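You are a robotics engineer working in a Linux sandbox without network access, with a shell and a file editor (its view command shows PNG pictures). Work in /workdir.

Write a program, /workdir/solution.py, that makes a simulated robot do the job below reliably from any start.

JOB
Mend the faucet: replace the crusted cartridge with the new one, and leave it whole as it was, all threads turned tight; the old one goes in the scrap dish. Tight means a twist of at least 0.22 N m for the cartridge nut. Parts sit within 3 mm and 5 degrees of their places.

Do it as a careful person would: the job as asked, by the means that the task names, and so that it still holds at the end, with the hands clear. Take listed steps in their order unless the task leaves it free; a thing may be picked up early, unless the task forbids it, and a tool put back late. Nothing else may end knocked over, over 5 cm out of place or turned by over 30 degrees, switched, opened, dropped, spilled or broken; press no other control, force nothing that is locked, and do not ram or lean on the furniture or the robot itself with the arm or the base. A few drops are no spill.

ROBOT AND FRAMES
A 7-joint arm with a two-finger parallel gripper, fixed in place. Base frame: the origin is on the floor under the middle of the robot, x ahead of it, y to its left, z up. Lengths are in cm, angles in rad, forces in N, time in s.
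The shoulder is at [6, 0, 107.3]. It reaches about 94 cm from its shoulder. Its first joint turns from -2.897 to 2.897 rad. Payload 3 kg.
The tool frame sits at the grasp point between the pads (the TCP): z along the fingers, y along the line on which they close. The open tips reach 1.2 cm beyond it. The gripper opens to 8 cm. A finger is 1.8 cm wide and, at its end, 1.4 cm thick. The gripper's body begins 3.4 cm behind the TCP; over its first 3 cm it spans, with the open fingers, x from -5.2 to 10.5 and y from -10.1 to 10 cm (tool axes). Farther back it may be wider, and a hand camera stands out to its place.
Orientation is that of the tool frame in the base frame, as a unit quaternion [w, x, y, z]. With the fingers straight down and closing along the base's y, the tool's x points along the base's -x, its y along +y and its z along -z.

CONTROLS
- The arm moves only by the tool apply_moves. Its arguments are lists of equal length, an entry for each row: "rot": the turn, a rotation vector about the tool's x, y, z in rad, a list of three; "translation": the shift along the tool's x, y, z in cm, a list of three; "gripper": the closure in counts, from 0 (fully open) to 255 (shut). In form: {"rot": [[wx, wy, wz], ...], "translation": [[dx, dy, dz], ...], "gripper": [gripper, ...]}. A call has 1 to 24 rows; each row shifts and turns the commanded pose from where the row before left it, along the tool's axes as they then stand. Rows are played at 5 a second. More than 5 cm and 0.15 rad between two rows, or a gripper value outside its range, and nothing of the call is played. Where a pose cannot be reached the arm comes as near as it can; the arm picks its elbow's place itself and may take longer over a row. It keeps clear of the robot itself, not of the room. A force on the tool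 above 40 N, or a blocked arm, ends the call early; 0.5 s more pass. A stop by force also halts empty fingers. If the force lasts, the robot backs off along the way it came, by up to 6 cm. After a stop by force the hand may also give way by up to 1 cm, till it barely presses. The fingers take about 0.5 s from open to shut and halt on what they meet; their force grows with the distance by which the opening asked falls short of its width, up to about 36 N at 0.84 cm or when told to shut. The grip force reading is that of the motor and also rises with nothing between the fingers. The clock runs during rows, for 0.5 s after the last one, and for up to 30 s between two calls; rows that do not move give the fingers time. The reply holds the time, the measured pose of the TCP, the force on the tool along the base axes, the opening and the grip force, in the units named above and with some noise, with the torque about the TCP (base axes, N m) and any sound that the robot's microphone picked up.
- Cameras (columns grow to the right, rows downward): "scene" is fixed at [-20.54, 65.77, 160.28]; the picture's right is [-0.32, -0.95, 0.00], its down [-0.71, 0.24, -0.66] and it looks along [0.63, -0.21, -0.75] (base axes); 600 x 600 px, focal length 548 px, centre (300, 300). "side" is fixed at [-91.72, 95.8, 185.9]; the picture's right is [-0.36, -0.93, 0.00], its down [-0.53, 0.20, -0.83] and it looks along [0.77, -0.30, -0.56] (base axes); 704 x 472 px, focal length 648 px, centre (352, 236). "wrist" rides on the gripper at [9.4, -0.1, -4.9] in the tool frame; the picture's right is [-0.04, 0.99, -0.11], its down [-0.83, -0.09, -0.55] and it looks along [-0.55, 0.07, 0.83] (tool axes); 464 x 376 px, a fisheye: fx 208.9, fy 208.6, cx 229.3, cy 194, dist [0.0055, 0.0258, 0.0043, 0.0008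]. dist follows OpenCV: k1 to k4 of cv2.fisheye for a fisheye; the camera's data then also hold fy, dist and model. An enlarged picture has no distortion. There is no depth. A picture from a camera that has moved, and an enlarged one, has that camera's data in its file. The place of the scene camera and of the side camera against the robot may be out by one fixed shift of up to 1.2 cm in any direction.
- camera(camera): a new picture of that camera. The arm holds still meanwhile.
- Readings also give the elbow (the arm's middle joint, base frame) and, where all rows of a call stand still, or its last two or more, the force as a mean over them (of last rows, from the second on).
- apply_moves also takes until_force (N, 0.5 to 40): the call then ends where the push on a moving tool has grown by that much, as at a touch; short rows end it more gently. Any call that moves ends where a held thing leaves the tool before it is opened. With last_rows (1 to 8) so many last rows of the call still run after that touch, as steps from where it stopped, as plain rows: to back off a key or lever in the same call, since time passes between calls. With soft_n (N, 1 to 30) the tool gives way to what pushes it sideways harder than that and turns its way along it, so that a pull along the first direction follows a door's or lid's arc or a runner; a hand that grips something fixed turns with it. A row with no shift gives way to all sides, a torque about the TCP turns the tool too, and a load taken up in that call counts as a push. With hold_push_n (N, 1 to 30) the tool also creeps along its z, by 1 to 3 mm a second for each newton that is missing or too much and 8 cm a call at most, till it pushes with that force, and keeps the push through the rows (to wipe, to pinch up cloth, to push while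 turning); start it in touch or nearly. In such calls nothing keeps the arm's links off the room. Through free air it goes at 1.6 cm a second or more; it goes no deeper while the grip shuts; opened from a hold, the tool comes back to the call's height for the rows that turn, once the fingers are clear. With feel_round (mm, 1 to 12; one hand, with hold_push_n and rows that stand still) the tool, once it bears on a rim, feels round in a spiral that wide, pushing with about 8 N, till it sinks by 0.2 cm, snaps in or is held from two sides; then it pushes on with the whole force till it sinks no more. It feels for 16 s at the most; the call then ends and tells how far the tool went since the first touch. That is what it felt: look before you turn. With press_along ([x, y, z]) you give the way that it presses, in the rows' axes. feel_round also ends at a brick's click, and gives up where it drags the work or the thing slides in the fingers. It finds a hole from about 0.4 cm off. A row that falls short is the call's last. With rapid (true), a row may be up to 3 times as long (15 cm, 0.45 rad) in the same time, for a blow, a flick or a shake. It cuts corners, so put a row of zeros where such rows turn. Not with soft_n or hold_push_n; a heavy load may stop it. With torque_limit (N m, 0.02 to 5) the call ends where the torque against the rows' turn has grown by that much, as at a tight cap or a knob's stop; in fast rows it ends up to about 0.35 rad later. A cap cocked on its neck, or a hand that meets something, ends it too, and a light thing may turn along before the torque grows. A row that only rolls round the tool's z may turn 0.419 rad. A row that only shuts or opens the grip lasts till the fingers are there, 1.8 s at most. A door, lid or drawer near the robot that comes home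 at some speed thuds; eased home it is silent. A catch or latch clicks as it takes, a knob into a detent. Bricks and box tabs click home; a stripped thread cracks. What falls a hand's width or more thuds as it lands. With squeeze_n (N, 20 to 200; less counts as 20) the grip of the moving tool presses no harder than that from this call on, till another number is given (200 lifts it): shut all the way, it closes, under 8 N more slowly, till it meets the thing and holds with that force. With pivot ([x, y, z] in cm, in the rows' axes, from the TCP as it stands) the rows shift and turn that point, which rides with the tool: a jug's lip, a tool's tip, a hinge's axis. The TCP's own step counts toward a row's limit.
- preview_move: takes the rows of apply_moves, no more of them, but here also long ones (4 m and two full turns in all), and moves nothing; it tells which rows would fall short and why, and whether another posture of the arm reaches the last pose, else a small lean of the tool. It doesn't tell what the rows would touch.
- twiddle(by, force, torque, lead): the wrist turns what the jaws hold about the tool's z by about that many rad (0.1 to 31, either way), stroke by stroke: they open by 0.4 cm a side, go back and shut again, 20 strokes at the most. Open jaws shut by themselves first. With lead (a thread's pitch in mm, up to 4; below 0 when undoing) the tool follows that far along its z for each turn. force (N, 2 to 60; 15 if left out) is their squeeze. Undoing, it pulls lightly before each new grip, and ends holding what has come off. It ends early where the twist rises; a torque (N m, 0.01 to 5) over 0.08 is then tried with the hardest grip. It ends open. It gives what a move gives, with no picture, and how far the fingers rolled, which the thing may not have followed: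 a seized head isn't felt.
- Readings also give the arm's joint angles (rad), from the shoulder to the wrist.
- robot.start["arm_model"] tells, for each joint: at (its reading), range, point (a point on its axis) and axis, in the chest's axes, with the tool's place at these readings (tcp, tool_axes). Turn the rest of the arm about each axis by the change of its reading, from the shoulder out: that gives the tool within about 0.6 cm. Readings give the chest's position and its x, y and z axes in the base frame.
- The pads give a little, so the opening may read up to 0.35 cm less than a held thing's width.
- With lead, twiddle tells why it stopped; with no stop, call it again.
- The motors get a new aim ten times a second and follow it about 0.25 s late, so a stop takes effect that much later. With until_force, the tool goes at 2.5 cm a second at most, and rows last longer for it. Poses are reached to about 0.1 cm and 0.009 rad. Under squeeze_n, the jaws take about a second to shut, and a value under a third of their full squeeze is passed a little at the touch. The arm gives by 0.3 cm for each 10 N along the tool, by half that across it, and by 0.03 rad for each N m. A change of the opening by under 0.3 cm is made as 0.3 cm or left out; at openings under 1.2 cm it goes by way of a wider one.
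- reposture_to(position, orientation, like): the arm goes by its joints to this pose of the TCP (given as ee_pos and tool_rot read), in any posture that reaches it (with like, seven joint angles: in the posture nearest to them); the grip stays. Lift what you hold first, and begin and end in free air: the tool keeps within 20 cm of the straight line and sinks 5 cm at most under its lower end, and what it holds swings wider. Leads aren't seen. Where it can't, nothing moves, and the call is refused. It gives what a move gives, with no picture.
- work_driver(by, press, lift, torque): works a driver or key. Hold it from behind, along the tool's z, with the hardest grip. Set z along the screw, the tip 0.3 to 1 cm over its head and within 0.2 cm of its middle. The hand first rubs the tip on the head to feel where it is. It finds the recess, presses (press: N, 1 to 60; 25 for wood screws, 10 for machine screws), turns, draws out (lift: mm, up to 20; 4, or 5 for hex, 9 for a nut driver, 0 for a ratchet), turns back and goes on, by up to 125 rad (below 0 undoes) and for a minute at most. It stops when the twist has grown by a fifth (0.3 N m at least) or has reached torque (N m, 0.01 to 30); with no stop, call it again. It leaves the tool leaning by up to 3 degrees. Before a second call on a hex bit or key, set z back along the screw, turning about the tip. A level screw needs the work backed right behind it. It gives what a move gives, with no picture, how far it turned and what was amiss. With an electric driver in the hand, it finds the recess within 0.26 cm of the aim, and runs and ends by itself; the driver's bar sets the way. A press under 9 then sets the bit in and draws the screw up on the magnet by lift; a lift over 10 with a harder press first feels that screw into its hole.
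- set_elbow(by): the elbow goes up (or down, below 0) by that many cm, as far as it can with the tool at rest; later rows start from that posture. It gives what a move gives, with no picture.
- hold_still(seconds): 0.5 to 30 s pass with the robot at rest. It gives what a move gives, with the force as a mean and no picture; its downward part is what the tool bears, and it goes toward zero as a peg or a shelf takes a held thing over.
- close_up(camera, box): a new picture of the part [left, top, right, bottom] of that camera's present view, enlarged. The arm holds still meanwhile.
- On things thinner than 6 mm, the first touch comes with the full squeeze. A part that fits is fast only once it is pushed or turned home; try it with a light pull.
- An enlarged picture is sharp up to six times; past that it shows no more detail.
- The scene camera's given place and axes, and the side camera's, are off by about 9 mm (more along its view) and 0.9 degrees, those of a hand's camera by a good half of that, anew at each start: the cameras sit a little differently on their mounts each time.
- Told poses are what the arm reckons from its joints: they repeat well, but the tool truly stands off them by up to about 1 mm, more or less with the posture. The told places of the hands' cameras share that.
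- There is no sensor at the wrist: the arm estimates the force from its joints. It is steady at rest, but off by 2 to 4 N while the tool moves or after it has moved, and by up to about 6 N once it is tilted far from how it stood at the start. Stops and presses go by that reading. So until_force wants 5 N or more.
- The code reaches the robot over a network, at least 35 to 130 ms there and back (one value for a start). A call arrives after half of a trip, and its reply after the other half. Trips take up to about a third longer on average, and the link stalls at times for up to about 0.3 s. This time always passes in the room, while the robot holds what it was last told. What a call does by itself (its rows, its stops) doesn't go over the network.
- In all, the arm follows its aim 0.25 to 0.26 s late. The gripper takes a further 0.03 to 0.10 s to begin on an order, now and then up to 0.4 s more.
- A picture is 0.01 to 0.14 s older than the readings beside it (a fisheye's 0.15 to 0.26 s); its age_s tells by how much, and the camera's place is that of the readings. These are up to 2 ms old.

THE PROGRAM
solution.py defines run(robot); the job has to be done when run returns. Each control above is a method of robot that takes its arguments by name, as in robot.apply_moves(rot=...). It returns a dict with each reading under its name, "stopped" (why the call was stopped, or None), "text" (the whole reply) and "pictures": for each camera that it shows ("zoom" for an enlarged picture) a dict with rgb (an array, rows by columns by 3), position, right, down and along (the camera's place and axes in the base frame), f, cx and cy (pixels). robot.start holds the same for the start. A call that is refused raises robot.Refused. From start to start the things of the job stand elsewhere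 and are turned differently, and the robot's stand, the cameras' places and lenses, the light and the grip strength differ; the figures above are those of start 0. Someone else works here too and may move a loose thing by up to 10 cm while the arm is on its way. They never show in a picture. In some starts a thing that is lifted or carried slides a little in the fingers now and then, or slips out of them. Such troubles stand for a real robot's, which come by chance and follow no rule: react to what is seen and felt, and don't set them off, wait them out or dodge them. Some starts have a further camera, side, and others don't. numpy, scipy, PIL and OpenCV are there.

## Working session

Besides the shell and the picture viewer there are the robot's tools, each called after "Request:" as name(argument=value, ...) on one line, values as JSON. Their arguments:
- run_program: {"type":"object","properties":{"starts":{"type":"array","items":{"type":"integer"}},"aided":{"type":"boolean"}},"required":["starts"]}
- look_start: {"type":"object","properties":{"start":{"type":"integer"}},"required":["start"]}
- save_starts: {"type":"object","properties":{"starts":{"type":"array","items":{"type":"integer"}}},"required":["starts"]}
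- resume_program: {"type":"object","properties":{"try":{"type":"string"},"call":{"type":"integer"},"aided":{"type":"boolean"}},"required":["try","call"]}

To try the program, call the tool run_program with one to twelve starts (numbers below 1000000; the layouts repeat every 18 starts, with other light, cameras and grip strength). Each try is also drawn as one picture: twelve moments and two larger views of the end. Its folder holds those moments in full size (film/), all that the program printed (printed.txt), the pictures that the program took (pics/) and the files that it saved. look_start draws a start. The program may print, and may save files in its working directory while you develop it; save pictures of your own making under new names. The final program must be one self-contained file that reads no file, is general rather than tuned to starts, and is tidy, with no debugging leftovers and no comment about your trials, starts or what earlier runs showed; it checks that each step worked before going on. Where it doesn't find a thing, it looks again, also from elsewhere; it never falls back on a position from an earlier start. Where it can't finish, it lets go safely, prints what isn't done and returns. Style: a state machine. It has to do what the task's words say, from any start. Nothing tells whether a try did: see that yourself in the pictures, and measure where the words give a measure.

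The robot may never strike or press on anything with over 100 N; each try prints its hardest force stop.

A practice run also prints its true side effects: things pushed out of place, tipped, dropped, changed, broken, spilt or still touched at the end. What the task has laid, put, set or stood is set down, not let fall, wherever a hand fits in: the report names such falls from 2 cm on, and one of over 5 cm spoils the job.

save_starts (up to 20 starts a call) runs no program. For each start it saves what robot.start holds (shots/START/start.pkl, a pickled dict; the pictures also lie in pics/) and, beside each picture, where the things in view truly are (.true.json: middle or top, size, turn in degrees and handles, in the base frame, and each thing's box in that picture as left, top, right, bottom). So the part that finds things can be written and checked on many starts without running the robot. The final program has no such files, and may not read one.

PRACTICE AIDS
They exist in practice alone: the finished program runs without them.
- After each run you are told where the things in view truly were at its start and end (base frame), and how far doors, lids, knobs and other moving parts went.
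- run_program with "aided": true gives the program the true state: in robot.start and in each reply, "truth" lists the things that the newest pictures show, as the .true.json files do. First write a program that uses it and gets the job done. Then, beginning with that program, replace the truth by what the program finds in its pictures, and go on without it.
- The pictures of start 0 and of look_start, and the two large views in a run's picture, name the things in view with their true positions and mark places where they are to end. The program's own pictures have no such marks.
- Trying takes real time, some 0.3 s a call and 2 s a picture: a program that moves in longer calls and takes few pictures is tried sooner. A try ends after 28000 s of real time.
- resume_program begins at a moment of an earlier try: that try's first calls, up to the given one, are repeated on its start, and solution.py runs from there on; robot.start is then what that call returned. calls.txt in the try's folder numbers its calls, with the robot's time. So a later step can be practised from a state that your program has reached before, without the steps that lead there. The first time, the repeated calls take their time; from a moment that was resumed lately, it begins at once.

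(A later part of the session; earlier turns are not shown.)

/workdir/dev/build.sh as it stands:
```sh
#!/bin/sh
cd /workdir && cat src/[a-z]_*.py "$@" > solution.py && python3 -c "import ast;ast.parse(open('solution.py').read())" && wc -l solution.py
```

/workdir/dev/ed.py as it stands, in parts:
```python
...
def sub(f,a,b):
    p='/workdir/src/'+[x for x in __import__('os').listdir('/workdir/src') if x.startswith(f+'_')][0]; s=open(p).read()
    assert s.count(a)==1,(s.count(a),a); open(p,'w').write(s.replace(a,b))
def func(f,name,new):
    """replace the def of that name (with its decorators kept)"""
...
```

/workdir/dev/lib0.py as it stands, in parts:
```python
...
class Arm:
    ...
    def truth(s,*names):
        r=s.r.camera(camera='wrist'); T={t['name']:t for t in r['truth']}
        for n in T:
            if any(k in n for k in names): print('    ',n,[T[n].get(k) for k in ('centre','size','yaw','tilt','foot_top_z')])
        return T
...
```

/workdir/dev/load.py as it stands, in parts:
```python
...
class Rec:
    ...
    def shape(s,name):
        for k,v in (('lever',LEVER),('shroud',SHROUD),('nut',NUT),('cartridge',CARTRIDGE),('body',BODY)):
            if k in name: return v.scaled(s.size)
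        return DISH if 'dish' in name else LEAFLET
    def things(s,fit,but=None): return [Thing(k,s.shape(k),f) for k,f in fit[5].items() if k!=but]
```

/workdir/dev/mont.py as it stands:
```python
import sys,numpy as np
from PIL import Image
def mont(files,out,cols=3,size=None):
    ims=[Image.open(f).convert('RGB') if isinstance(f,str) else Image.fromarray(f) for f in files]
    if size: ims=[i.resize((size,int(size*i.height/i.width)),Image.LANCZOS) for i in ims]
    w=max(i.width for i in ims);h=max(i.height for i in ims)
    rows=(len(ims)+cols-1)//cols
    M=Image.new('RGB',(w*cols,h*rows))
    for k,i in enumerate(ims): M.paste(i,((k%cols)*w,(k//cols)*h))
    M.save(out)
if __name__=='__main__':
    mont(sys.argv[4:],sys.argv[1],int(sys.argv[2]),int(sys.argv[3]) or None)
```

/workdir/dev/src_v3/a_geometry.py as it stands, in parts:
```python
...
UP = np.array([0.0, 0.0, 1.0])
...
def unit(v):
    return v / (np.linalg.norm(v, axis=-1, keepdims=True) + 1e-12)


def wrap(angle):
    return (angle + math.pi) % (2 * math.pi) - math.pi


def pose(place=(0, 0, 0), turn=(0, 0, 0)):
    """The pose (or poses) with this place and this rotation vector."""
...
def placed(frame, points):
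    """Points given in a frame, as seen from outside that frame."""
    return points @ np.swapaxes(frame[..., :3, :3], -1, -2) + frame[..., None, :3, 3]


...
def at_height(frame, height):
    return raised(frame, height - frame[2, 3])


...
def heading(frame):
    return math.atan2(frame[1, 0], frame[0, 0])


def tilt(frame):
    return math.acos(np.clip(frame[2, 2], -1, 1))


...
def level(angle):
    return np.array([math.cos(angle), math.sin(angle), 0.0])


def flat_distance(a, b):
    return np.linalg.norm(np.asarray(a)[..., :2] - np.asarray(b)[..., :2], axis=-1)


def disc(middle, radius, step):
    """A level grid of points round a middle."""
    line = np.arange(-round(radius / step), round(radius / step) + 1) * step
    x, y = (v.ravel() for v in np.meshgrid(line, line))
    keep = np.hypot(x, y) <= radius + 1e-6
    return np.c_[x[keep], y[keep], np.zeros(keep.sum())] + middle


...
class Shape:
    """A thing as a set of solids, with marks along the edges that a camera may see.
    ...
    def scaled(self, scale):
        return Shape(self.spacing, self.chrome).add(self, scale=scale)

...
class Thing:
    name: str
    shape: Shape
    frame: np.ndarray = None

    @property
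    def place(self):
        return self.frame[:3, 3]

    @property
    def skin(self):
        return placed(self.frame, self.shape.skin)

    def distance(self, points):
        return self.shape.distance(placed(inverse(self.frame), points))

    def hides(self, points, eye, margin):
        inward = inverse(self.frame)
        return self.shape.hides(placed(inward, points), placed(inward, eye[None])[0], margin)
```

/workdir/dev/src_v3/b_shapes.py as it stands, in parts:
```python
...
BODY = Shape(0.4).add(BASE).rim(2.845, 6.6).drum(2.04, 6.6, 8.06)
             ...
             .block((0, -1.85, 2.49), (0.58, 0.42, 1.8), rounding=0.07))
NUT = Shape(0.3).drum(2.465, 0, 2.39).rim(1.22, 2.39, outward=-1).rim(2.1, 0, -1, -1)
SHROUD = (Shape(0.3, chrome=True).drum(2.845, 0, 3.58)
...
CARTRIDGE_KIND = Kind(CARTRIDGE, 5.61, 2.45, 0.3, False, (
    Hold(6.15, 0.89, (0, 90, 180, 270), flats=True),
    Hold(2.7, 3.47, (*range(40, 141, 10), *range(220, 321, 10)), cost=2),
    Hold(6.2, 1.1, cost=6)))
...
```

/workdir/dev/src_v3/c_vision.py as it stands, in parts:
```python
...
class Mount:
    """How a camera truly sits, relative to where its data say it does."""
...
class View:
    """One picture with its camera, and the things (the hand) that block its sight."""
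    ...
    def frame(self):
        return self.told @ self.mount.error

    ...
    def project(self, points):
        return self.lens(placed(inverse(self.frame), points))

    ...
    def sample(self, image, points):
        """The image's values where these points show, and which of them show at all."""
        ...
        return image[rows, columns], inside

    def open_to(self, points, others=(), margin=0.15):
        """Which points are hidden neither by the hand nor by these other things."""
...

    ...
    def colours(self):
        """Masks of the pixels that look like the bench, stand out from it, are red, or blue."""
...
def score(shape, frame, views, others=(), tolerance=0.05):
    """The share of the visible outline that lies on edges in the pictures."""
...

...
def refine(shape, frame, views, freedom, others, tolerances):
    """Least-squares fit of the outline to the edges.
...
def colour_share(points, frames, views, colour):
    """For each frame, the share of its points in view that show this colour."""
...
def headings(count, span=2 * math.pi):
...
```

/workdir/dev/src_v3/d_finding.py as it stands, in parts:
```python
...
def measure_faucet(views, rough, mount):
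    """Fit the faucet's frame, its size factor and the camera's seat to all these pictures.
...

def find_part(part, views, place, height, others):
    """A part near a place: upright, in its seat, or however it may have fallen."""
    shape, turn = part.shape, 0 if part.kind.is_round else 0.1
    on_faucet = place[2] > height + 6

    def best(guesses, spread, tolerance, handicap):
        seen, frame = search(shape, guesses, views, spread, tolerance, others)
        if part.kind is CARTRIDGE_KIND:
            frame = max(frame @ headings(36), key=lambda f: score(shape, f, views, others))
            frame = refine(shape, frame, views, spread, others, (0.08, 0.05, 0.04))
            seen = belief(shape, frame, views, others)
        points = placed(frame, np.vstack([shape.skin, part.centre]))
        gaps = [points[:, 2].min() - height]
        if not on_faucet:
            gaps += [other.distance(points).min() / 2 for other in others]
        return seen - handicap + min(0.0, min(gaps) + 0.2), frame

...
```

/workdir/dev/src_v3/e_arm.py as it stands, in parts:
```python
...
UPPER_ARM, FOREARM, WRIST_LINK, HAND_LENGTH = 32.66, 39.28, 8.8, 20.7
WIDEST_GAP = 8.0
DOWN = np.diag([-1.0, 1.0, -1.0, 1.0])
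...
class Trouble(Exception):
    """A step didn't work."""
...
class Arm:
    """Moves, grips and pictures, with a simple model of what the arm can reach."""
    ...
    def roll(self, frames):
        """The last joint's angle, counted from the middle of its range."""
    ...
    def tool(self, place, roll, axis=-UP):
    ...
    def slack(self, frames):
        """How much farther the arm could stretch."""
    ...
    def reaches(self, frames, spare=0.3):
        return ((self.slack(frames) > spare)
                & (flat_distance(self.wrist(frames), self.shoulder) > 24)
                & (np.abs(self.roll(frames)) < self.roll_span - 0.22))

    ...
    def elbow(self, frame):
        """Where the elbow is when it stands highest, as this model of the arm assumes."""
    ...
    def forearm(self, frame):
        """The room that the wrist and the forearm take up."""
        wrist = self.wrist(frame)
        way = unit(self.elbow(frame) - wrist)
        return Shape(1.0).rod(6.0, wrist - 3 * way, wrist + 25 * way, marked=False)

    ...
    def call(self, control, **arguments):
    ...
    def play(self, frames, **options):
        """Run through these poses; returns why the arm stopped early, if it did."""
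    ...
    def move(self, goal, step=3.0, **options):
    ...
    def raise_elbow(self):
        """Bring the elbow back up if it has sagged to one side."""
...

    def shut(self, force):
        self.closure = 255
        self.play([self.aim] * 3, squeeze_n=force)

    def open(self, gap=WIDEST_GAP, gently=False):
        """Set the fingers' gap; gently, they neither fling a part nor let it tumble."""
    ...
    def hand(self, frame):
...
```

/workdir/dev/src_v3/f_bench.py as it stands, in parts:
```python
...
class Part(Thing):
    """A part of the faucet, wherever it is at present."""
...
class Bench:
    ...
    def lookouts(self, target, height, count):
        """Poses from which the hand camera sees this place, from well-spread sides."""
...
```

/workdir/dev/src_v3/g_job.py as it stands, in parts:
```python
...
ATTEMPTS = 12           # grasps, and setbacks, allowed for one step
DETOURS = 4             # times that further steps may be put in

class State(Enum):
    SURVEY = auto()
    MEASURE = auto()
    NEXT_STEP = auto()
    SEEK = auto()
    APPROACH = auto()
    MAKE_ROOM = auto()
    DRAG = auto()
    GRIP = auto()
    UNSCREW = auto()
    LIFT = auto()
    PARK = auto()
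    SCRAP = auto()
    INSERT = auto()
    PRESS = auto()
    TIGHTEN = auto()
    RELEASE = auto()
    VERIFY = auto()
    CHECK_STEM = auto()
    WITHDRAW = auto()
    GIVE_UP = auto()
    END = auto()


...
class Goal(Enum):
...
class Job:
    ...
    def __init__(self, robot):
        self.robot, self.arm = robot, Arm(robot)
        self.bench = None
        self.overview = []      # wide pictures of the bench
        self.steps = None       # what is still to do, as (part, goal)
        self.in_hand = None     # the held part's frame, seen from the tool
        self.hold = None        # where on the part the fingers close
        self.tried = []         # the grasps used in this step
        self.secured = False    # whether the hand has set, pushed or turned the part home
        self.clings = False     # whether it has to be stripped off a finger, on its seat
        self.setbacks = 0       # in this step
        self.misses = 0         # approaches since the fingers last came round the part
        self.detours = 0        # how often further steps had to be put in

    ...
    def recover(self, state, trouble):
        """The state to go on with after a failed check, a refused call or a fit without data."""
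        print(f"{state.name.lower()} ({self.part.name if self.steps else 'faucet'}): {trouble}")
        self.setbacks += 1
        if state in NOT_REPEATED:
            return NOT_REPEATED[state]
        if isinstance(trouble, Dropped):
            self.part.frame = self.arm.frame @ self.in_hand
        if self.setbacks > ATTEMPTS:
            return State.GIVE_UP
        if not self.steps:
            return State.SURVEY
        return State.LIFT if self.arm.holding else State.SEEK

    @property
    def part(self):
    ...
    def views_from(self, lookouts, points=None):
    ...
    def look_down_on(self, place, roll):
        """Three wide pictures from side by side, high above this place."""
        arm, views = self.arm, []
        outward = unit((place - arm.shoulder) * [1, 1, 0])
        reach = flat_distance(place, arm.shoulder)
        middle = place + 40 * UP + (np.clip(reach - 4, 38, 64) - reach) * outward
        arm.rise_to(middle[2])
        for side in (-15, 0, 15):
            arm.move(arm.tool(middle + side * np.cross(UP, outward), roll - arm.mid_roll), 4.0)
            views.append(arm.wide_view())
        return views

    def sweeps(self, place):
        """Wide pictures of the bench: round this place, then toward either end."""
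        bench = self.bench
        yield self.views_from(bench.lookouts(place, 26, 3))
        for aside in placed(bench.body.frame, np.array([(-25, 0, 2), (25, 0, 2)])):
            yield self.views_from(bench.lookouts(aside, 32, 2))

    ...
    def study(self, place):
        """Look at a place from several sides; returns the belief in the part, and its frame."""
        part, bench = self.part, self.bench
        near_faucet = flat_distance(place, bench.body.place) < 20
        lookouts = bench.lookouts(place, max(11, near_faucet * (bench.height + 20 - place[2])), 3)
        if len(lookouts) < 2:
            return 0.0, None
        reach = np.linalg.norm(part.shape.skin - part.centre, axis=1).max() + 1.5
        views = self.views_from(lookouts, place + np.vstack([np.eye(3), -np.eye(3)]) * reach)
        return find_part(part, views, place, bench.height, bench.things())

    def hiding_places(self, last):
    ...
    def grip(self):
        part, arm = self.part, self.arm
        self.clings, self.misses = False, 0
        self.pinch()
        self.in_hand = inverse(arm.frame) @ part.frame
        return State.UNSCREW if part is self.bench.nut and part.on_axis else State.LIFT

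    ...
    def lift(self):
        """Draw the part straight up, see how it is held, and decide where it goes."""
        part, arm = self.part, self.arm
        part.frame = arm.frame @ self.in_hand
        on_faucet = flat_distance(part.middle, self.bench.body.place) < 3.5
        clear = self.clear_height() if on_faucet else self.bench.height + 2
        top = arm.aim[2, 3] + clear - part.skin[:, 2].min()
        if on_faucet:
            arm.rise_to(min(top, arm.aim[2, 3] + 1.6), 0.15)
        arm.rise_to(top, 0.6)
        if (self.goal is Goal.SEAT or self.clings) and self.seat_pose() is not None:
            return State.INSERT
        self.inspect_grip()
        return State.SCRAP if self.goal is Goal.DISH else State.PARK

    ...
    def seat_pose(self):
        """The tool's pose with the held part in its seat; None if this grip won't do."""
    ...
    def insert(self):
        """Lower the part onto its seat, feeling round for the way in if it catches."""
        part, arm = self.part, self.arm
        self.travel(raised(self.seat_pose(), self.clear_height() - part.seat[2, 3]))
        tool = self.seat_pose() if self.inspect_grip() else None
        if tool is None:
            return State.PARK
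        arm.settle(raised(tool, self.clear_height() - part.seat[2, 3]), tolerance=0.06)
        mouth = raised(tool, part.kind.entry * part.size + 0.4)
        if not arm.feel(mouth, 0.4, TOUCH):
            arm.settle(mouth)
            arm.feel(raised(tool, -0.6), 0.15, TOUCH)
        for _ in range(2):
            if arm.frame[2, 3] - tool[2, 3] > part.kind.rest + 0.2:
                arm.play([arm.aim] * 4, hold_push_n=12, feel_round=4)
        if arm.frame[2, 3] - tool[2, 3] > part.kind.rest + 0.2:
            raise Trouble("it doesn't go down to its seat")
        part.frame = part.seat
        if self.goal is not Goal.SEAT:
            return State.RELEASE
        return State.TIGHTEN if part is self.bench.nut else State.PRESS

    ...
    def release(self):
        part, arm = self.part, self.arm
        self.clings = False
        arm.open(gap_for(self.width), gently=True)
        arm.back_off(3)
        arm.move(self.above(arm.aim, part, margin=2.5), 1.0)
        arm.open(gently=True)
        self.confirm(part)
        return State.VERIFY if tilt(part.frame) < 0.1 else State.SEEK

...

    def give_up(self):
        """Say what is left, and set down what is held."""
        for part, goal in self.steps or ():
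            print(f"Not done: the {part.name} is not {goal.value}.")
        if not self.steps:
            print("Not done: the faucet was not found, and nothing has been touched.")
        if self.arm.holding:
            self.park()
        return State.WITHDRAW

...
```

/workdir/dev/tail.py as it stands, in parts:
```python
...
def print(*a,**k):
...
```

View /tmp/m199.png

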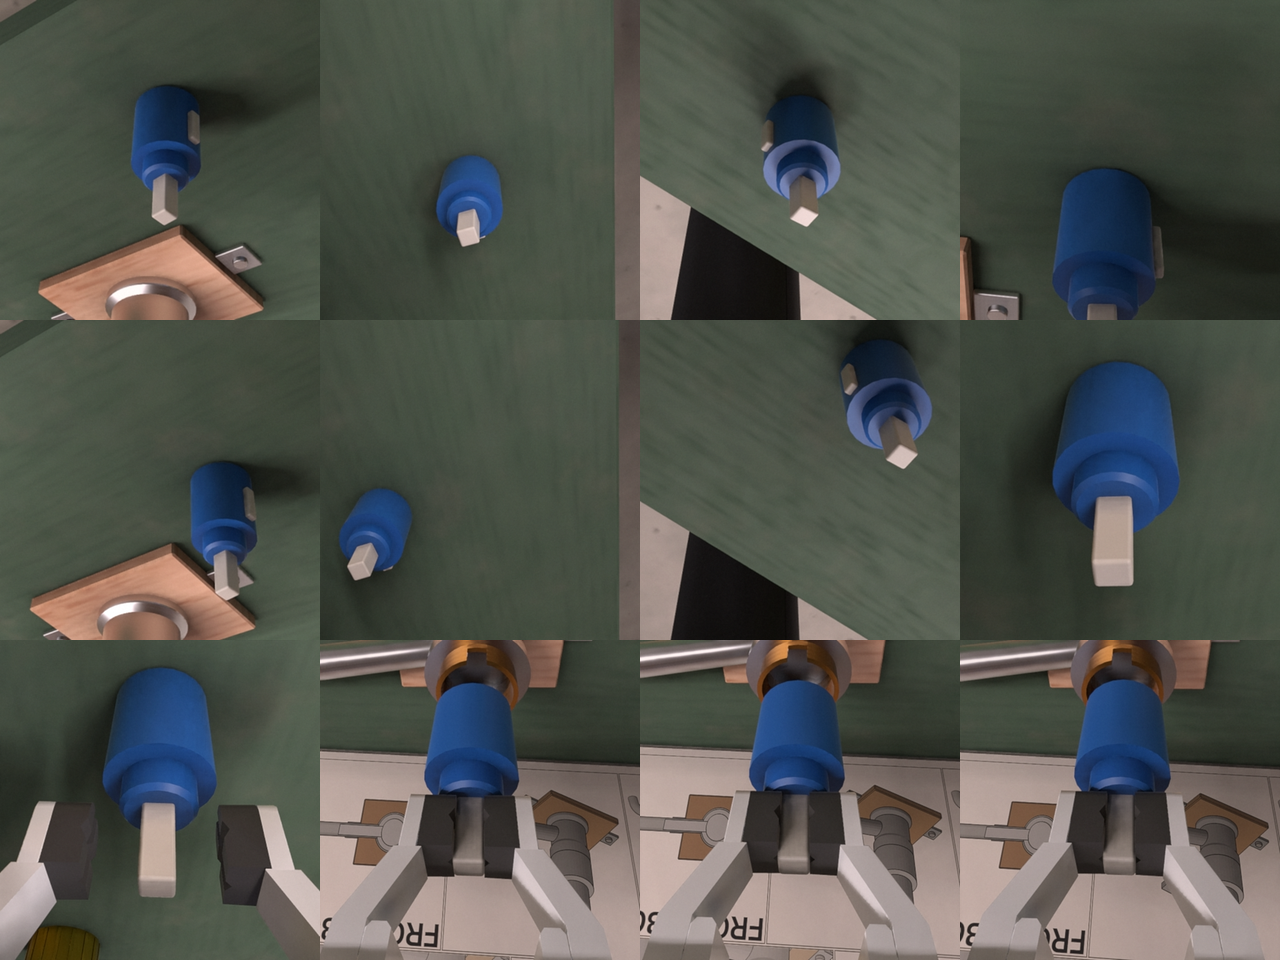

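View /tmp/m189.png

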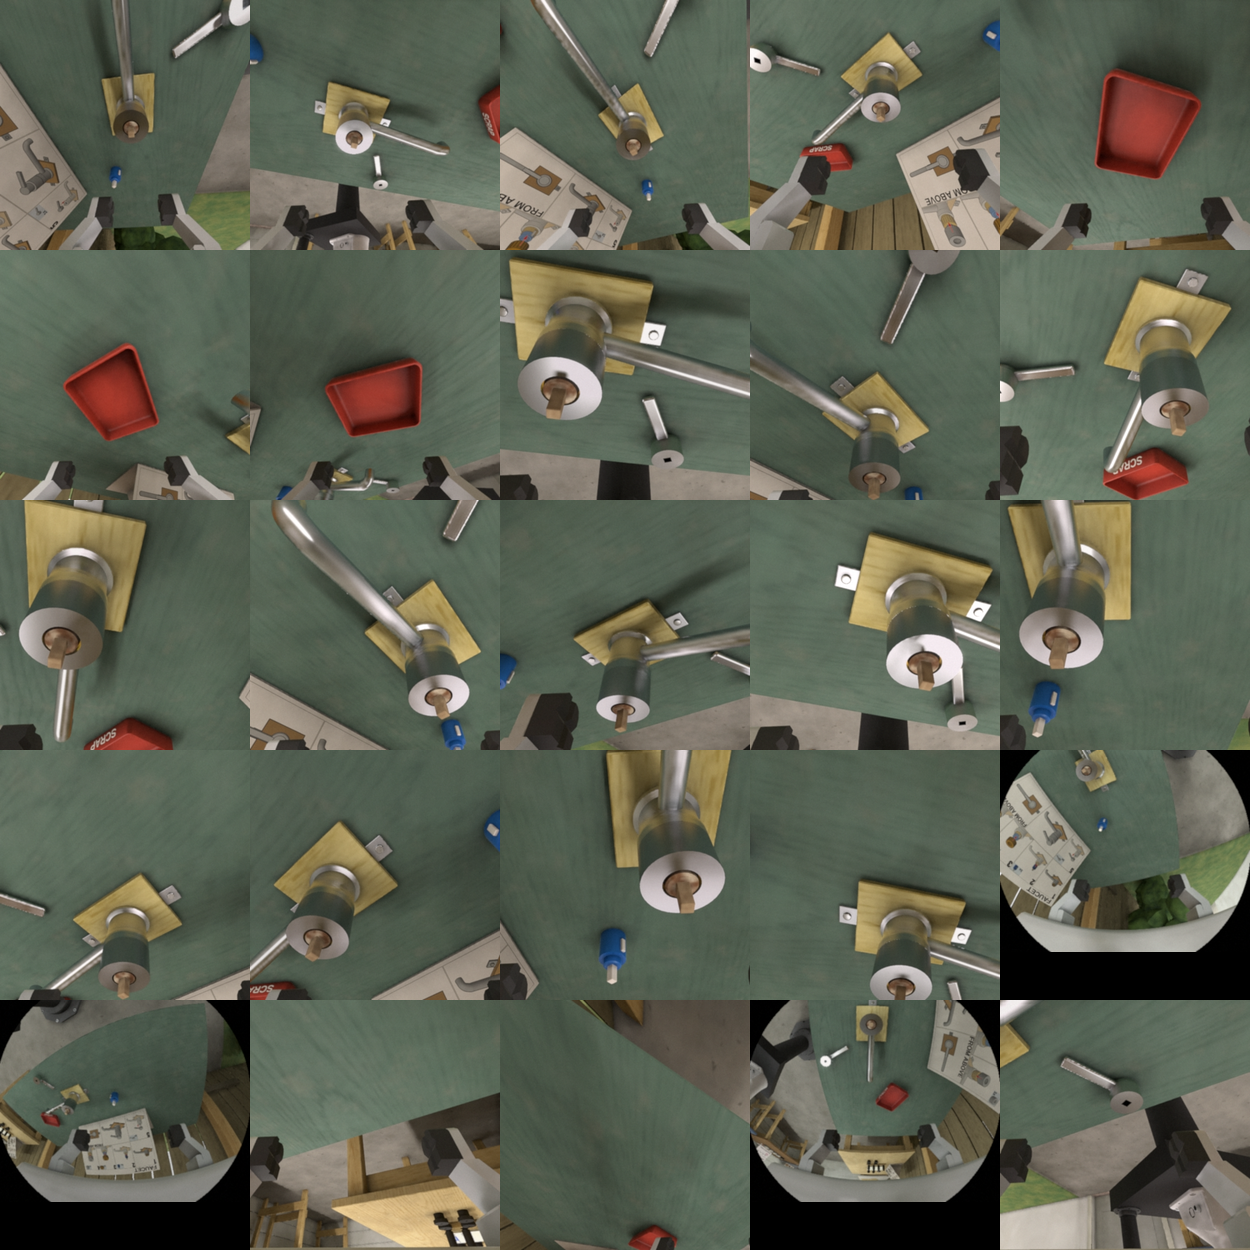

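```bash
cd /workdir && cat > dev/t11.py <<'E'
exec(open('/workdir/dev/load.py').read())
d='/workdir/runs/060_start199/pics/'; m=Mount()
def V(n):
    p=json.load(open(d+n+'.json')); p['rgb']=np.array(Image.open(d+n+'.png').convert('RGB')); return View(p,m)
views=[V(n) for n in '019_zoom 025_zoom 031_zoom 036_zoom 041_zoom 005_wrist 009_wrist 012_wrist'.split()]
body,size=measure_faucet(views,pose((57.5,9.1,73.7),math.radians(-97)*UP),m); h=body[2,3]
print(body[:3,3],size,m.error[:3,3])
pickle.dump((body,size,m.error),open('/tmp/f199.pkl','wb'))
new=Part('new',CARTRIDGE_KIND,body,size); others=[Thing('b',BODY.scaled(size),body)]
def F(f): return f"({f[0,3]:.2f},{f[1,3]:.2f},{f[2,3]:.2f}) y{math.degrees(heading(f)):.1f} t{math.degrees(tilt(f)):.1f}"
_s=search
def search(*a,**k):
    r=_s(*a,**k); print('   search',round(r[0],3),F(r[1])); return r
for names in ('254 259 263','277 282 286'):
    vs=[V(n+'_zoom') for n in names.split()]
    b,f=find_part(new,vs,np.array([45.3,21.9,h+2]),h,others); print(b,F(f))
    print(np.round([score(new.shape,g,vs,others) for g in f@headings(36)],2))
E
python3 dev/t11.py
```

```text
[57.456  9.138 73.59 ] 0.9893764663325894 [ 0.086 -0.054 -0.373]
   search 0.734 (45.16,21.79,73.66) y179.9 t0.5
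   search 0.159 (46.60,23.20,75.49) y-47.4 t90.0
   search 0.195 (44.62,20.76,80.15) y-80.7 t179.9
   search 0.145 (43.75,20.79,75.41) y-47.2 t90.2
   search 0.734 (45.18,21.78,73.66) y-179.8 t0.2
   search 0.734 (45.18,21.78,73.66) y-180.0 t0.2
0.733290715471486 (45.17,21.79,73.66) y-180.0 t0.4
[0.73 0.69 0.63 0.58 0.56 0.56 0.57 0.61 0.66 0.69 0.68 0.63 0.6  0.57 0.56 0.58 0.62 0.69 0.7  0.69 0.65 0.6  0.58 0.57 0.58 0.62 0.68 0.7  0.68 0.62 0.58 0.57 0.56
 0.57 0.61 0.67]
   search 0.746 (50.79,21.47,73.67) y180.0 t0.0
   search 0.18 (49.67,20.16,75.35) y138.7 t89.6
   search 0.194 (49.42,20.43,80.33) y-26.9 t179.6
   search 0.18 (49.67,20.17,75.42) y-40.7 t89.9
   search 0.753 (50.80,21.48,73.69) y-179.5 t0.1
   search 0.748 (50.79,21.48,73.69) y-179.8 t0.1
0.7514444542581461 (50.79,21.48,73.69) y-179.5 t0.1
[0.75 0.68 0.64 0.58 0.55 0.53 0.54 0.6  0.66 0.7  0.69 0.63 0.59 0.56 0.54 0.56 0.62 0.69 0.72 0.7  0.65 0.6  0.57 0.55 0.56 0.63 0.69 0.72 0.71 0.66 0.6  0.57 0.55
 0.56 0.63 0.68]
```

```bash
cd /workdir && cat dev/ed.py && python3 - <<'E'
exec(open('/workdir/dev/ed.py').read())
sub('a','''def wrap(angle):''','''def square_to(v, axis):
    """The direction nearest to v that is at right angles to the axis."""
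    return unit(v - (v * axis).sum(-1, keepdims=True) * axis)


def wrap(angle):''')
sub('b','''NUT = Shape(0.3)''','''KEY_FACE = np.array([(x, -2.08, z) for x in (-0.15, 0.15) for z in (1.9, 2.3, 2.7, 3.1)])
NUT = Shape(0.3)''')
sub('d','''def find_part(''','''def key_shows(part, frame, views, others):
    """From -1 to 1, how well the colours bear out a cartridge's pale key in this frame."""
    key, votes = placed(frame, KEY_FACE * part.size), []
    for view in views:
        missing, inside = view.sample(view.colours["blue"] | view.colours["bench"],
                                      key + 0.15 * frame[:3, 1])
        shown = inside & view.open_to(key, [Thing("", part.shape, frame), *others], 0.0)
        votes.extend(np.where(missing[shown], -1, 1))
    return sum(votes) / max(len(votes), len(key))


def find_part(''')
sub('d','''            frame = max(frame @ headings(36), key=lambda f: score(shape, f, views, others))
''','''            frame = max(frame @ headings(36), key=lambda f: (
                score(shape, f, views, others) + 0.05 * key_shows(part, f, views, others)))
''')
E
cat > dev/t12.py <<'E'
exec(open('/workdir/dev/load.py').read())
from multiprocessing import Pool
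def job(run):
    try: R=Rec(run)
    except Exception as e: return []
    best={}
    for f in R.fits:
        if f[1]=='best' and f[2].startswith('new') and f[4][0]>0.55:
            k=tuple(f[3])
            if k not in best or f[4][0]>best[k][4][0]: best[k]=f
    out=[]
    for k,f in best.items():
        vs=[R.view(i) for i in k]; others=R.things(f,f[2]); part=Part('n',CARTRIDGE_KIND,pose(),R.size)
        fr=max(f[4][1]@headings(36),key=lambda g:score(part.shape,g,vs,others))
        fr=refine(part.shape,fr,vs,(.3,.3,.06,.005,.005,.1),others,(.08,.05,.04))
        G=fr@headings(4); s=np.array([score(part.shape,g,vs,others) for g in G]); c=np.array([key_shows(part,g,vs,others) for g in G])
        t=vs[-1].truth.get('new cartridge',{})
        out.append((run,round(math.degrees(tilt(fr))),round(math.degrees(heading(fr))),t.get('yaw'),s,c))
    return out
runs=[p.split('/')[-2] for p in sorted(glob.glob('/workdir/runs/0[345]*/rec.pkl'))]
with Pool(4) as P: res=sum(P.map(job,runs),[])
m0=np.array([r[4][0]-r[4][1:].max() for r in res]); m1=np.array([r[5][0]-r[5][1:].max() for r in res]); m2=np.array([(r[4]+.05*r[5])[0]-(r[4]+.05*r[5])[1:].max() for r in res])
print(len(res)); 
for m in (m0,m1,m2): print(np.percentile(m,[0,2,5,10,25,50]))
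for i in np.argsort(m2)[:10]: print(*res[i])
E
nproc; time OMP_NUM_THREADS=1 python3 dev/t12.py
```

```text
import re
def sub(f,a,b):
    p='/workdir/src/'+[x for x in __import__('os').listdir('/workdir/src') if x.startswith(f+'_')][0]; s=open(p).read()
    assert s.count(a)==1,(s.count(a),a); open(p,'w').write(s.replace(a,b))
def func(f,name,new):
    """replace the def of that name (with its decorators kept)"""
    p='/workdir/src/'+[x for x in __import__('os').listdir('/workdir/src') if x.startswith(f+'_')][0]; L=open(p).read().split('\n')
    i=[k for k,l in enumerate(L) if re.match(rf'\s*def {name}\(',l)]; assert len(i)==1,(name,i); i=i[0]
    ind=len(L[i])-len(L[i].lstrip()); j=i+1
    while j<len(L) and (not L[j].strip() or len(L[j])-len(L[j].lstrip())>ind): j+=1
    while not L[j-1].strip(): j-=1
    if not new.strip(): j+=1 if ind else 2
    L[i:j]=new.strip('\n').split('\n') if new.strip() else []; open(p,'w').write('\n'.join(L))
2
122
[-0.     0.002  0.004  0.014  0.024  0.04 ]
[-1.    -1.    -0.487  0.667  1.     1.385]
[-0.05  -0.031  0.002  0.054  0.079  0.114]
057_start171 91 -40 -40.0 [0.786 0.785 0.704 0.724] [ 0.  1. -1. -1.]
043_start104 89 84 -96.0 [0.785 0.702 0.775 0.723] [ 0. -1.  1. -1.]
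056_start158 91 51 -129.0 [0.758 0.686 0.746 0.726] [ 0.    -0.667  1.    -0.5  ]
048_start135 90 82 82.0 [0.752 0.748 0.676 0.69 ] [ 0.     0.5   -0.667 -1.   ]
056_start158 90 40 -140.0 [0.828 0.8   0.731 0.791] [ 0.    -0.5   -0.667  1.   ]
056_start158 177 148 -117.0 [0.654 0.654 0.654 0.647] [0. 0. 0. 0.]
048_start131 90 3 3.0 [0.704 0.648 0.608 0.703] [ 0.  -0.5 -1.   0. ]
056_start158 0 -30 -117.0 [0.784 0.743 0.74  0.742] [0.5 1.  1.  1. ]
056_start158 90 50 -129.0 [0.779 0.694 0.705 0.717] [ 0. -1.  1. -1.]
053_start142 0 -117 -117.0 [0.751 0.702 0.716 0.725] [ 1.  -0.5  0.   1. ]
real	0m42.276s
user	1m19.933s
sys	0m2.497s
```

```bash
cd /workdir && cat > dev/t13.py <<'E'
exec(open('/workdir/dev/load.py').read())
ims=[]
for run in '057_start171 043_start104 056_start158 048_start135 053_start142'.split():
    R=Rec(run); best={}
    for f in R.fits:
        if f[1]=='best' and f[2].startswith('new') and f[4][0]>0.55:
            k=tuple(f[3])
            if k not in best or f[4][0]>best[k][4][0]: best[k]=f
    for k,f in best.items():
        vs=[R.view(i) for i in k]; others=R.things(f,f[2]); part=Part('n',CARTRIDGE_KIND,pose(),R.size)
        fr=max(f[4][1]@headings(36),key=lambda g:score(part.shape,g,vs,others))
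        fr=refine(part.shape,fr,vs,(.3,.3,.06,.005,.005,.1),others,(.08,.05,.04))
        G=fr@headings(4); c=np.array([key_shows(part,g,vs,others) for g in G])
        if c[0]-c[1:].max()<=0 and c.any():
            print(run,c)
            for v in (vs+vs)[:3]:
                im=v.rgb.copy(); b=v.colours['blue']; im[b^ndimage.binary_erosion(b,iterations=2)]=(255,255,0)
                for i,col in ((0,(255,0,0)),(c.argmax(),(0,255,0))):
                    for p in v.project(placed(G[i],KEY_FACE*R.size)): cv2.circle(im,tuple(int(x) for x in p),2,col,-1)
                m=v.project(placed(fr,np.array([[0,0,3.]])))[0].astype(int); h=im.shape[0]//4; m=m.clip(h,im.shape[0]-h)
                ims.append(im[m[1]-h:m[1]+h,m[0]-h:m[0]+h])
mont(ims,'/tmp/k.png',6,210)
E
python3 dev/t13.py
```

```text
057_start171 [ 0.  1. -1. -1.]
043_start104 [ 0. -1.  1. -1.]
043_start104 [ 0.   -1.    0.25 -1.  ]
056_start158 [0.5 1.  1.  1. ]
056_start158 [ 0.    -0.667  1.    -0.5  ]
056_start158 [ 0. -1.  1. -1.]
056_start158 [ 0.    -0.5   -0.667  1.   ]
048_start135 [ 0.     0.5   -0.667 -1.   ]
053_start142 [ 1.  -0.5  0.   1. ]
```

View /tmp/k.png

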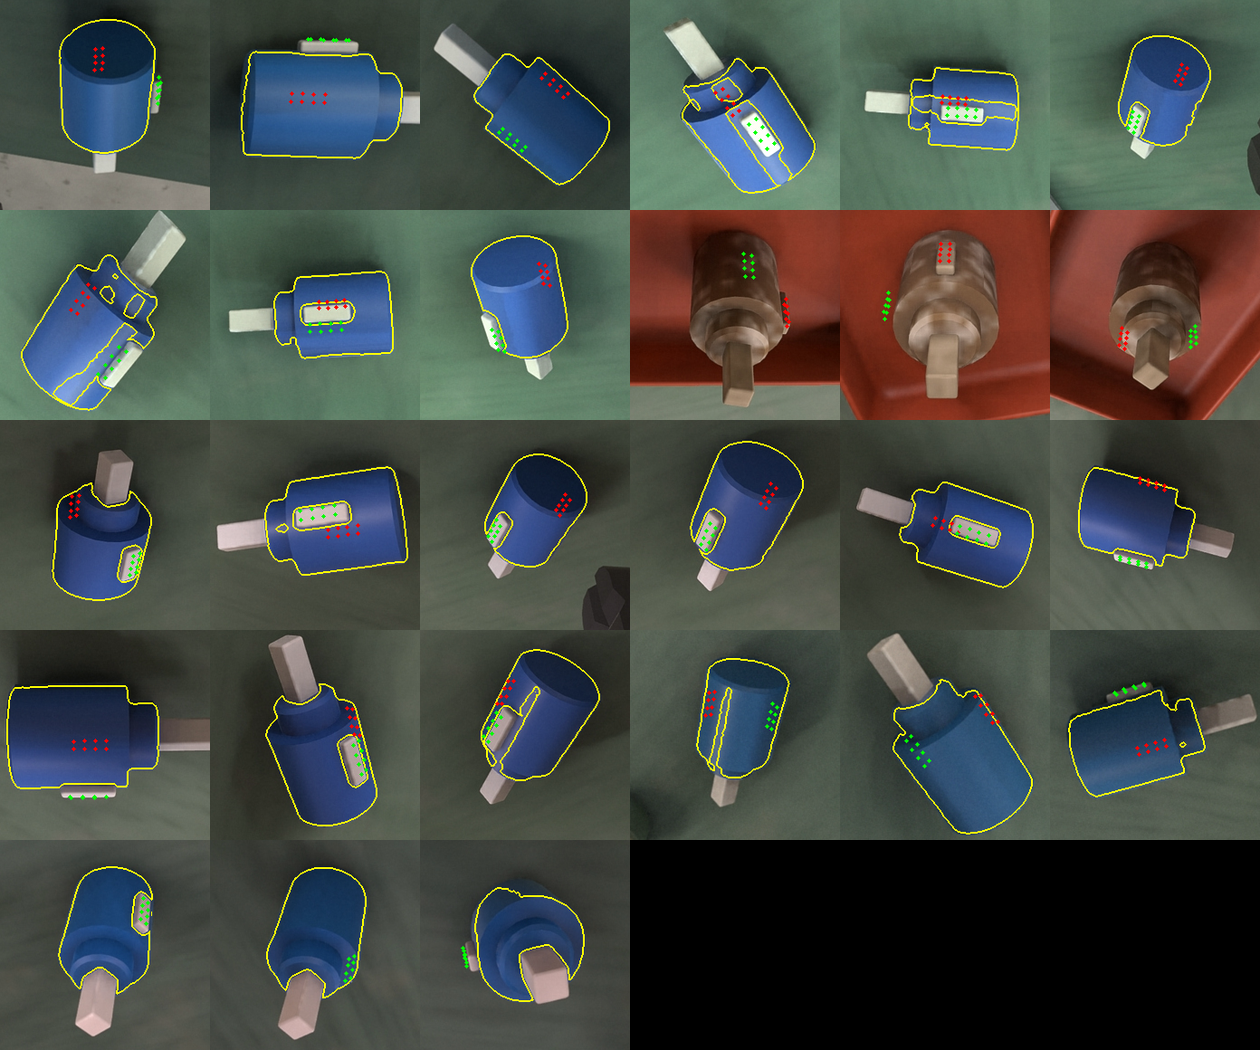

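```bash
cd /workdir && python3 - <<'E'
exec(open('/workdir/dev/ed.py').read())
sub('g','''        return find_part(part, views, place, bench.height, bench.things())
''','''        seen, frame = find_part(part, views, place, bench.height, bench.things())
        blue = colour_share(disc(part.centre, 1.2, 0.6), frame[None], views, "blue")[0]
        mistaken = blue < 0.15 if part is bench.new else blue > 0.6
        return 0.0 if mistaken else seen, frame
''')
sub('g','''        yield self.views_from(bench.lookouts(place, 26, 3))
''','''        yield self.views_from(bench.lookouts(place, 26, 3)
                              or bench.lookouts(place + 12 * UP, 16, 3))
''')
# a grip that twice fails to seat the part is given up
sub('g','''        self.detours = 0 ''','''        self.balks = 0          # times that the part wouldn't go in from the present grip
        self.detours = 0 ''')
sub('g','''DETOURS = 4 ''','''BALKS = 2               # failed insertions after which a part is set down and looked at again
DETOURS = 4 ''')
sub('g','self.clings, self.misses = False, 0','self.clings, self.misses, self.balks = False, 0, 0')
sub('g','''        if (self.goal is Goal.SEAT or self.clings) and self.seat_pose() is not None:
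''','''        for_seat = (self.goal is Goal.SEAT or self.clings) and self.balks < BALKS
        if for_seat and self.seat_pose() is not None:
''')
sub('g','''            raise Trouble("it doesn't go down to its seat")''','''            self.balks += 1
            raise Trouble("it doesn't go down to its seat")''')
sub('g','State.VERIFY if tilt(part.frame) < 0.1 else','State.VERIFY if tilt(part.frame) < 0.1 and self.balks < BALKS else')

# wrist model
sub('e','''WIDEST_GAP = 8.0''','''FOREARM_KINK = 0.21     # by which the fifth joint's axis dips below the forearm
WIDEST_GAP = 8.0''')
func('e','link','''
    def outward(self, places):
        return unit((places - self.shoulder) * [1, 1, 0])

    def forearm_line(self, wrist, kink=0.0):
        """The way from the elbow to this wrist, with the elbow standing as high as it can."""
        reach = wrist - self.shoulder
        span = np.linalg.norm(reach, axis=-1, keepdims=True)
        bend = np.arccos(np.minimum((FOREARM ** 2 + span ** 2 - UPPER_ARM ** 2)
                                    / (2 * FOREARM * span), 1))
        slope = np.minimum(bend + kink - np.arcsin(reach[..., 2:] / span), 1.25)
        return self.outward(wrist) * np.cos(slope) - UP * np.sin(slope)

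    def wrist_axis(self, place, axis):
        """The direction of the fifth joint's axis."""
        flange = place - HAND_LENGTH * axis
        wrist = flange - WRIST_LINK * square_to(self.outward(flange), axis)
        return self.forearm_line(wrist, FOREARM_KINK)

    def link(self, place, axis):
        """The direction of the short link between the wrist and the hand."""
        return square_to(self.wrist_axis(place, axis), axis)

    def flexion(self, frames):
        """How far the hand is bent down from the forearm. Past straight, the wrist turns over."""
        forearm = self.wrist_axis(frames[..., :3, 3], frames[..., :3, 2])
        return (square_to(-UP, forearm) * frames[..., :3, 2]).sum(-1)
''')
sub('e','''        return ((self.slack(frames) > spare)
''','''        return ((self.slack(frames) > spare) & (self.flexion(frames) > 0.1)
''')
func('e','elbow','')
sub('e','way = unit(self.elbow(frame) - wrist)','way = -self.forearm_line(wrist)')
sub('g','outward = unit((place - arm.shoulder) * [1, 1, 0])','outward = arm.outward(place)')
sub('e','''    # Reach
''','''    @property
    def twisted(self):
        """Whether the wrist has turned over, out of the posture that the model assumes."""
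        return abs(self.reading["joint angles"][4]) > 1.7

    # Reach
''')
sub('e','''    def shut(self''','''    def untwist(self, height):
        """Swing the whole arm up to this height, and go by its joints to its usual posture."""
        bearing = self.reading["joint angles"][0]
        swings = np.outer(0.03 * np.arange(30), np.cross(level(bearing), UP))
        way = pose(self.shoulder, swings) @ pose(-self.shoulder) @ self.aim
        self.play(way[way[:, 2, 3] < height], until_force=10)
        if self.frame[2, 3] < height - 5:
            raise Trouble("the arm has no room to turn its wrist back")
        goal = at_height(self.tool(self.shoulder + 50 * level(bearing), 0.0), height)
        usual = [bearing, *self.robot.start["joint angles"][1:6], float(self.mid_roll)]
        self.call("reposture_to", position=goal[:3, 3].tolist(), like=usual,
                  orientation=np.roll(Rotation.from_matrix(goal[:3, :3]).as_quat(), 1).tolist())
        self.aim = self.frame

    def shut(self''')
sub('g','''    WITHDRAW = auto()''','''    UNTWIST = auto()
    WITHDRAW = auto()''')
sub('g','''            return State.SURVEY
        return State.LIFT if''','''            return State.SURVEY
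        if self.arm.twisted and state is not State.UNTWIST:
            return State.UNTWIST
        return State.LIFT if''')
sub('g','''    def give_up(self):''','''    def untwist(self):
        """Free a wrist that has turned over, high above the bench."""
        self.arm.untwist(self.bench.height + 38)
        return State.LIFT if self.arm.holding else State.SEEK

    def give_up(self):''')
E
cat > dev/x1.py <<'E'

def run(robot):
    robot.start['pictures']=robot.camera(camera='wrist')['pictures']
    a=Arm(robot); print(a.reading['joint angles'],a.frame[:3,3],a.twisted,a.flexion(a.frame))
    a.reading=dict(a.reading); robot.start['joint angles']=robot.start['arm_model']['at']
    a.untwist(112); print(a.reading['joint angles'],a.frame[:3,3],a.twisted,a.reading['stopped'])
    dice=np.random.default_rng(1); n=0
    while n<40:
        p=a.shoulder+dice.uniform(36,85)*level(dice.uniform(0,0.4)); p[2]=dice.uniform(86,92)
        l=dice.uniform(0.3,0.98); ax=math.sin(l)*level(dice.uniform(0,6.3))-math.cos(l)*UP
        r=dice.uniform(-2.6,2.6); T=a.tool(p,r,ax)
        if not a.reaches(T): continue
        n+=1; e=''
        try: a.move(T); a.raise_elbow()
        except (Trouble,robot.Refused) as x: e=str(x)[:60]
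        j=a.reading['joint angles']; f=a.wrist_axis(p,ax)
        print(f"r{flat_distance(p,a.shoulder):.0f} lean{l:.2f} flex{a.flexion(T):.2f} j3 {j[2]:.2f} j5 {j[4]:.2f} j6 {j[5]:.2f}/{math.acos(f@ax):.2f} roll {r:.2f} err {j[6]-a.mid_roll-r:+.2f}",e)
        if e and a.twisted: a.untwist(112)
E
dev/build.sh dev/x1.py
```

```text
2032 solution.py
```

Request:
resume_program(try="060_start189", call=219)

```text
start 189: the program ran to its end; ended at 597 s after 61 calls; force stops 0; side effects: none; picture: runs/062_start189/film.png
truly, at the start (base frame, cm): new cartridge middle [24.9, 79.1, 77.5], turned -1.0 degrees; faucet shroud middle [34.7, 62.3, 82.5], turned -41.0 degrees; faucet lever middle [37.4, 59.9, 85.8], turned -41.0 degrees; faucet scrap top [63.8, 50.0, 74.5], turned -72.0 degrees
truly, at the end (base frame, cm): new cartridge middle [24.9, 79.1, 77.5], turned -1.0 degrees; faucet shroud middle [34.7, 62.3, 82.5], turned -41.0 degrees; faucet lever middle [43.5, 41.6, 75.7], turned -9.0 degrees; crusted cartridge middle [34.6, 62.2, 83.0], turned -41.0 degrees; faucet scrap top [63.8, 50.0, 74.5], turned -72.0 degrees; scrap dish middle [63.8, 50.0, 75.6], turned -72.0 degrees
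 -0.02 
r65 lean0.65 flex0.94 j3 -0.20 j5 0.15 j6 1.91/1.92 roll 1.32 err -0.06 
r77 lean0.47 flex0.89 j3 0.16 j5 -0.58 j6 1.43/1.40 roll -1.50 err +0.02 
r70 lean0.30 flex0.76 j3 0.15 j5 0.26 j6 0.93/0.95 roll -0.41 err +0.10 
r41 lean0.79 flex0.92 j3 0.16 j5 -0.43 j6 1.38/1.34 roll -0.36 err -0.00 
r70 lean0.59 flex0.91 j3 -0.01 j5 -0.43 j6 1.52/1.52 roll -0.23 err -0.02 
r65 lean0.55 flex0.96 j3 0.34 j5 0.06 j6 1.50/1.53 roll -0.69 err +0.14 
r41 lean0.51 flex0.64 j3 0.08 j5 0.60 j6 0.87/0.87 roll 0.40 err +0.10 
r70 lean0.63 flex0.39 j3 0.22 j5 0.78 j6 0.68/0.76 roll -1.91 err +0.20 
r61 lean0.82 flex0.92 j3 0.12 j5 0.01 j6 1.96/1.97 roll -1.82 err +0.06 
r45 lean0.87 flex0.90 j3 -0.40 j5 0.61 j6 1.51/1.41 roll 2.47 err -0.05 
r67 lean0.51 flex0.92 j3 -0.26 j5 0.54 j6 1.43/1.38 roll 2.29 err -0.05 
r46 lean0.54 flex0.93 j3 0.12 j5 -0.26 j6 1.25/1.24 roll -0.62 err +0.00 
r54 lean0.60 flex0.78 j3 0.05 j5 0.52 j6 1.12/1.11 roll -0.12 err +0.07 
r42 lean0.56 flex0.40 j3 -0.13 j5 -0.93 j6 0.74/0.73 roll 0.55 err -0.16 
r78 lean0.50 flex0.86 j3 0.07 j5 -0.56 j6 1.37/1.35 roll -1.29 err -0.01 
r40 lean0.83 flex0.99 j3 -0.04 j5 0.11 j6 1.50/1.50 roll 0.58 err +0.01 
r44 lean0.79 flex0.46 j3 0.04 j5 0.99 j6 0.97/0.95 roll -1.90 err +0.17 
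r38 lean0.67 flex0.93 j3 -0.33 j5 0.26 j6 1.25/1.24 roll 2.38 err -0.03 
r42 lean0.71 flex0.41 j3 -0.08 j5 1.01 j6 0.88/0.85 roll -1.23 err +0.17 
r50 lean0.74 flex0.95 j3 -0.01 j5 -0.33 j6 1.49/1.48 roll -2.42 err -0.03 
r47 lean0.90 flex0.70 j3 0.05 j5 0.78 j6 1.26/1.25 roll -2.49 err +0.11 
r76 lean0.95 flex0.59 j3 -0.50 j5 -0.48 j6 1.32/1.43 roll -0.84 err -0.18 
r42 lean0.89 flex0.94 j3 -0.07 j5 0.40 j6 1.50/1.48 roll -2.17 err +0.03 
r67 lean0.85 flex0.58 j3 -0.18 j5 -0.79 j6 1.16/1.20 roll 2.16 err -0.13 
r69 lean0.32 flex0.34 j3 0.09 j5 -0.00 j6 0.34/0.35 roll 2.42 err +0.12 
r50 lean0.64 flex0.92 j3 0.45 j5 0.18 j6 1.28/1.32 roll 0.39 err +0.16 
r54 lean0.33 flex0.19 j3 0.68 j5 0.01 j6 0.20/0.24 roll -2.18 err +0.58 
r49 lean0.48 flex0.56 j3 0.41 j5 0.61 j6 0.77/0.81 roll 1.69 err +0.15 
r73 lean0.87 flex0.25 j3 0.41 j5 0.93 j6 0.71/0.87 roll 0.66 err +0.24 
r46 lean0.66 flex0.98 j3 0.33 j5 0.01 j6 1.37/1.38 roll 0.21 err +0.10 
r46 lean0.92 flex0.99 j3 0.11 j5 0.08 j6 1.68/1.69 roll -1.02 err +0.06 
r45 lean0.72 flex0.99 j3 0.31 j5 0.00 j6 1.42/1.44 roll -2.41 err +0.10 
r44 lean0.73 flex0.86 j3 -0.12 j5 0.52 j6 1.27/1.25 roll 0.91 err +0.04 
r70 lean0.94 flex0.52 j3 -0.29 j5 -0.80 j6 1.17/1.25 roll 2.49 err -0.17
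```

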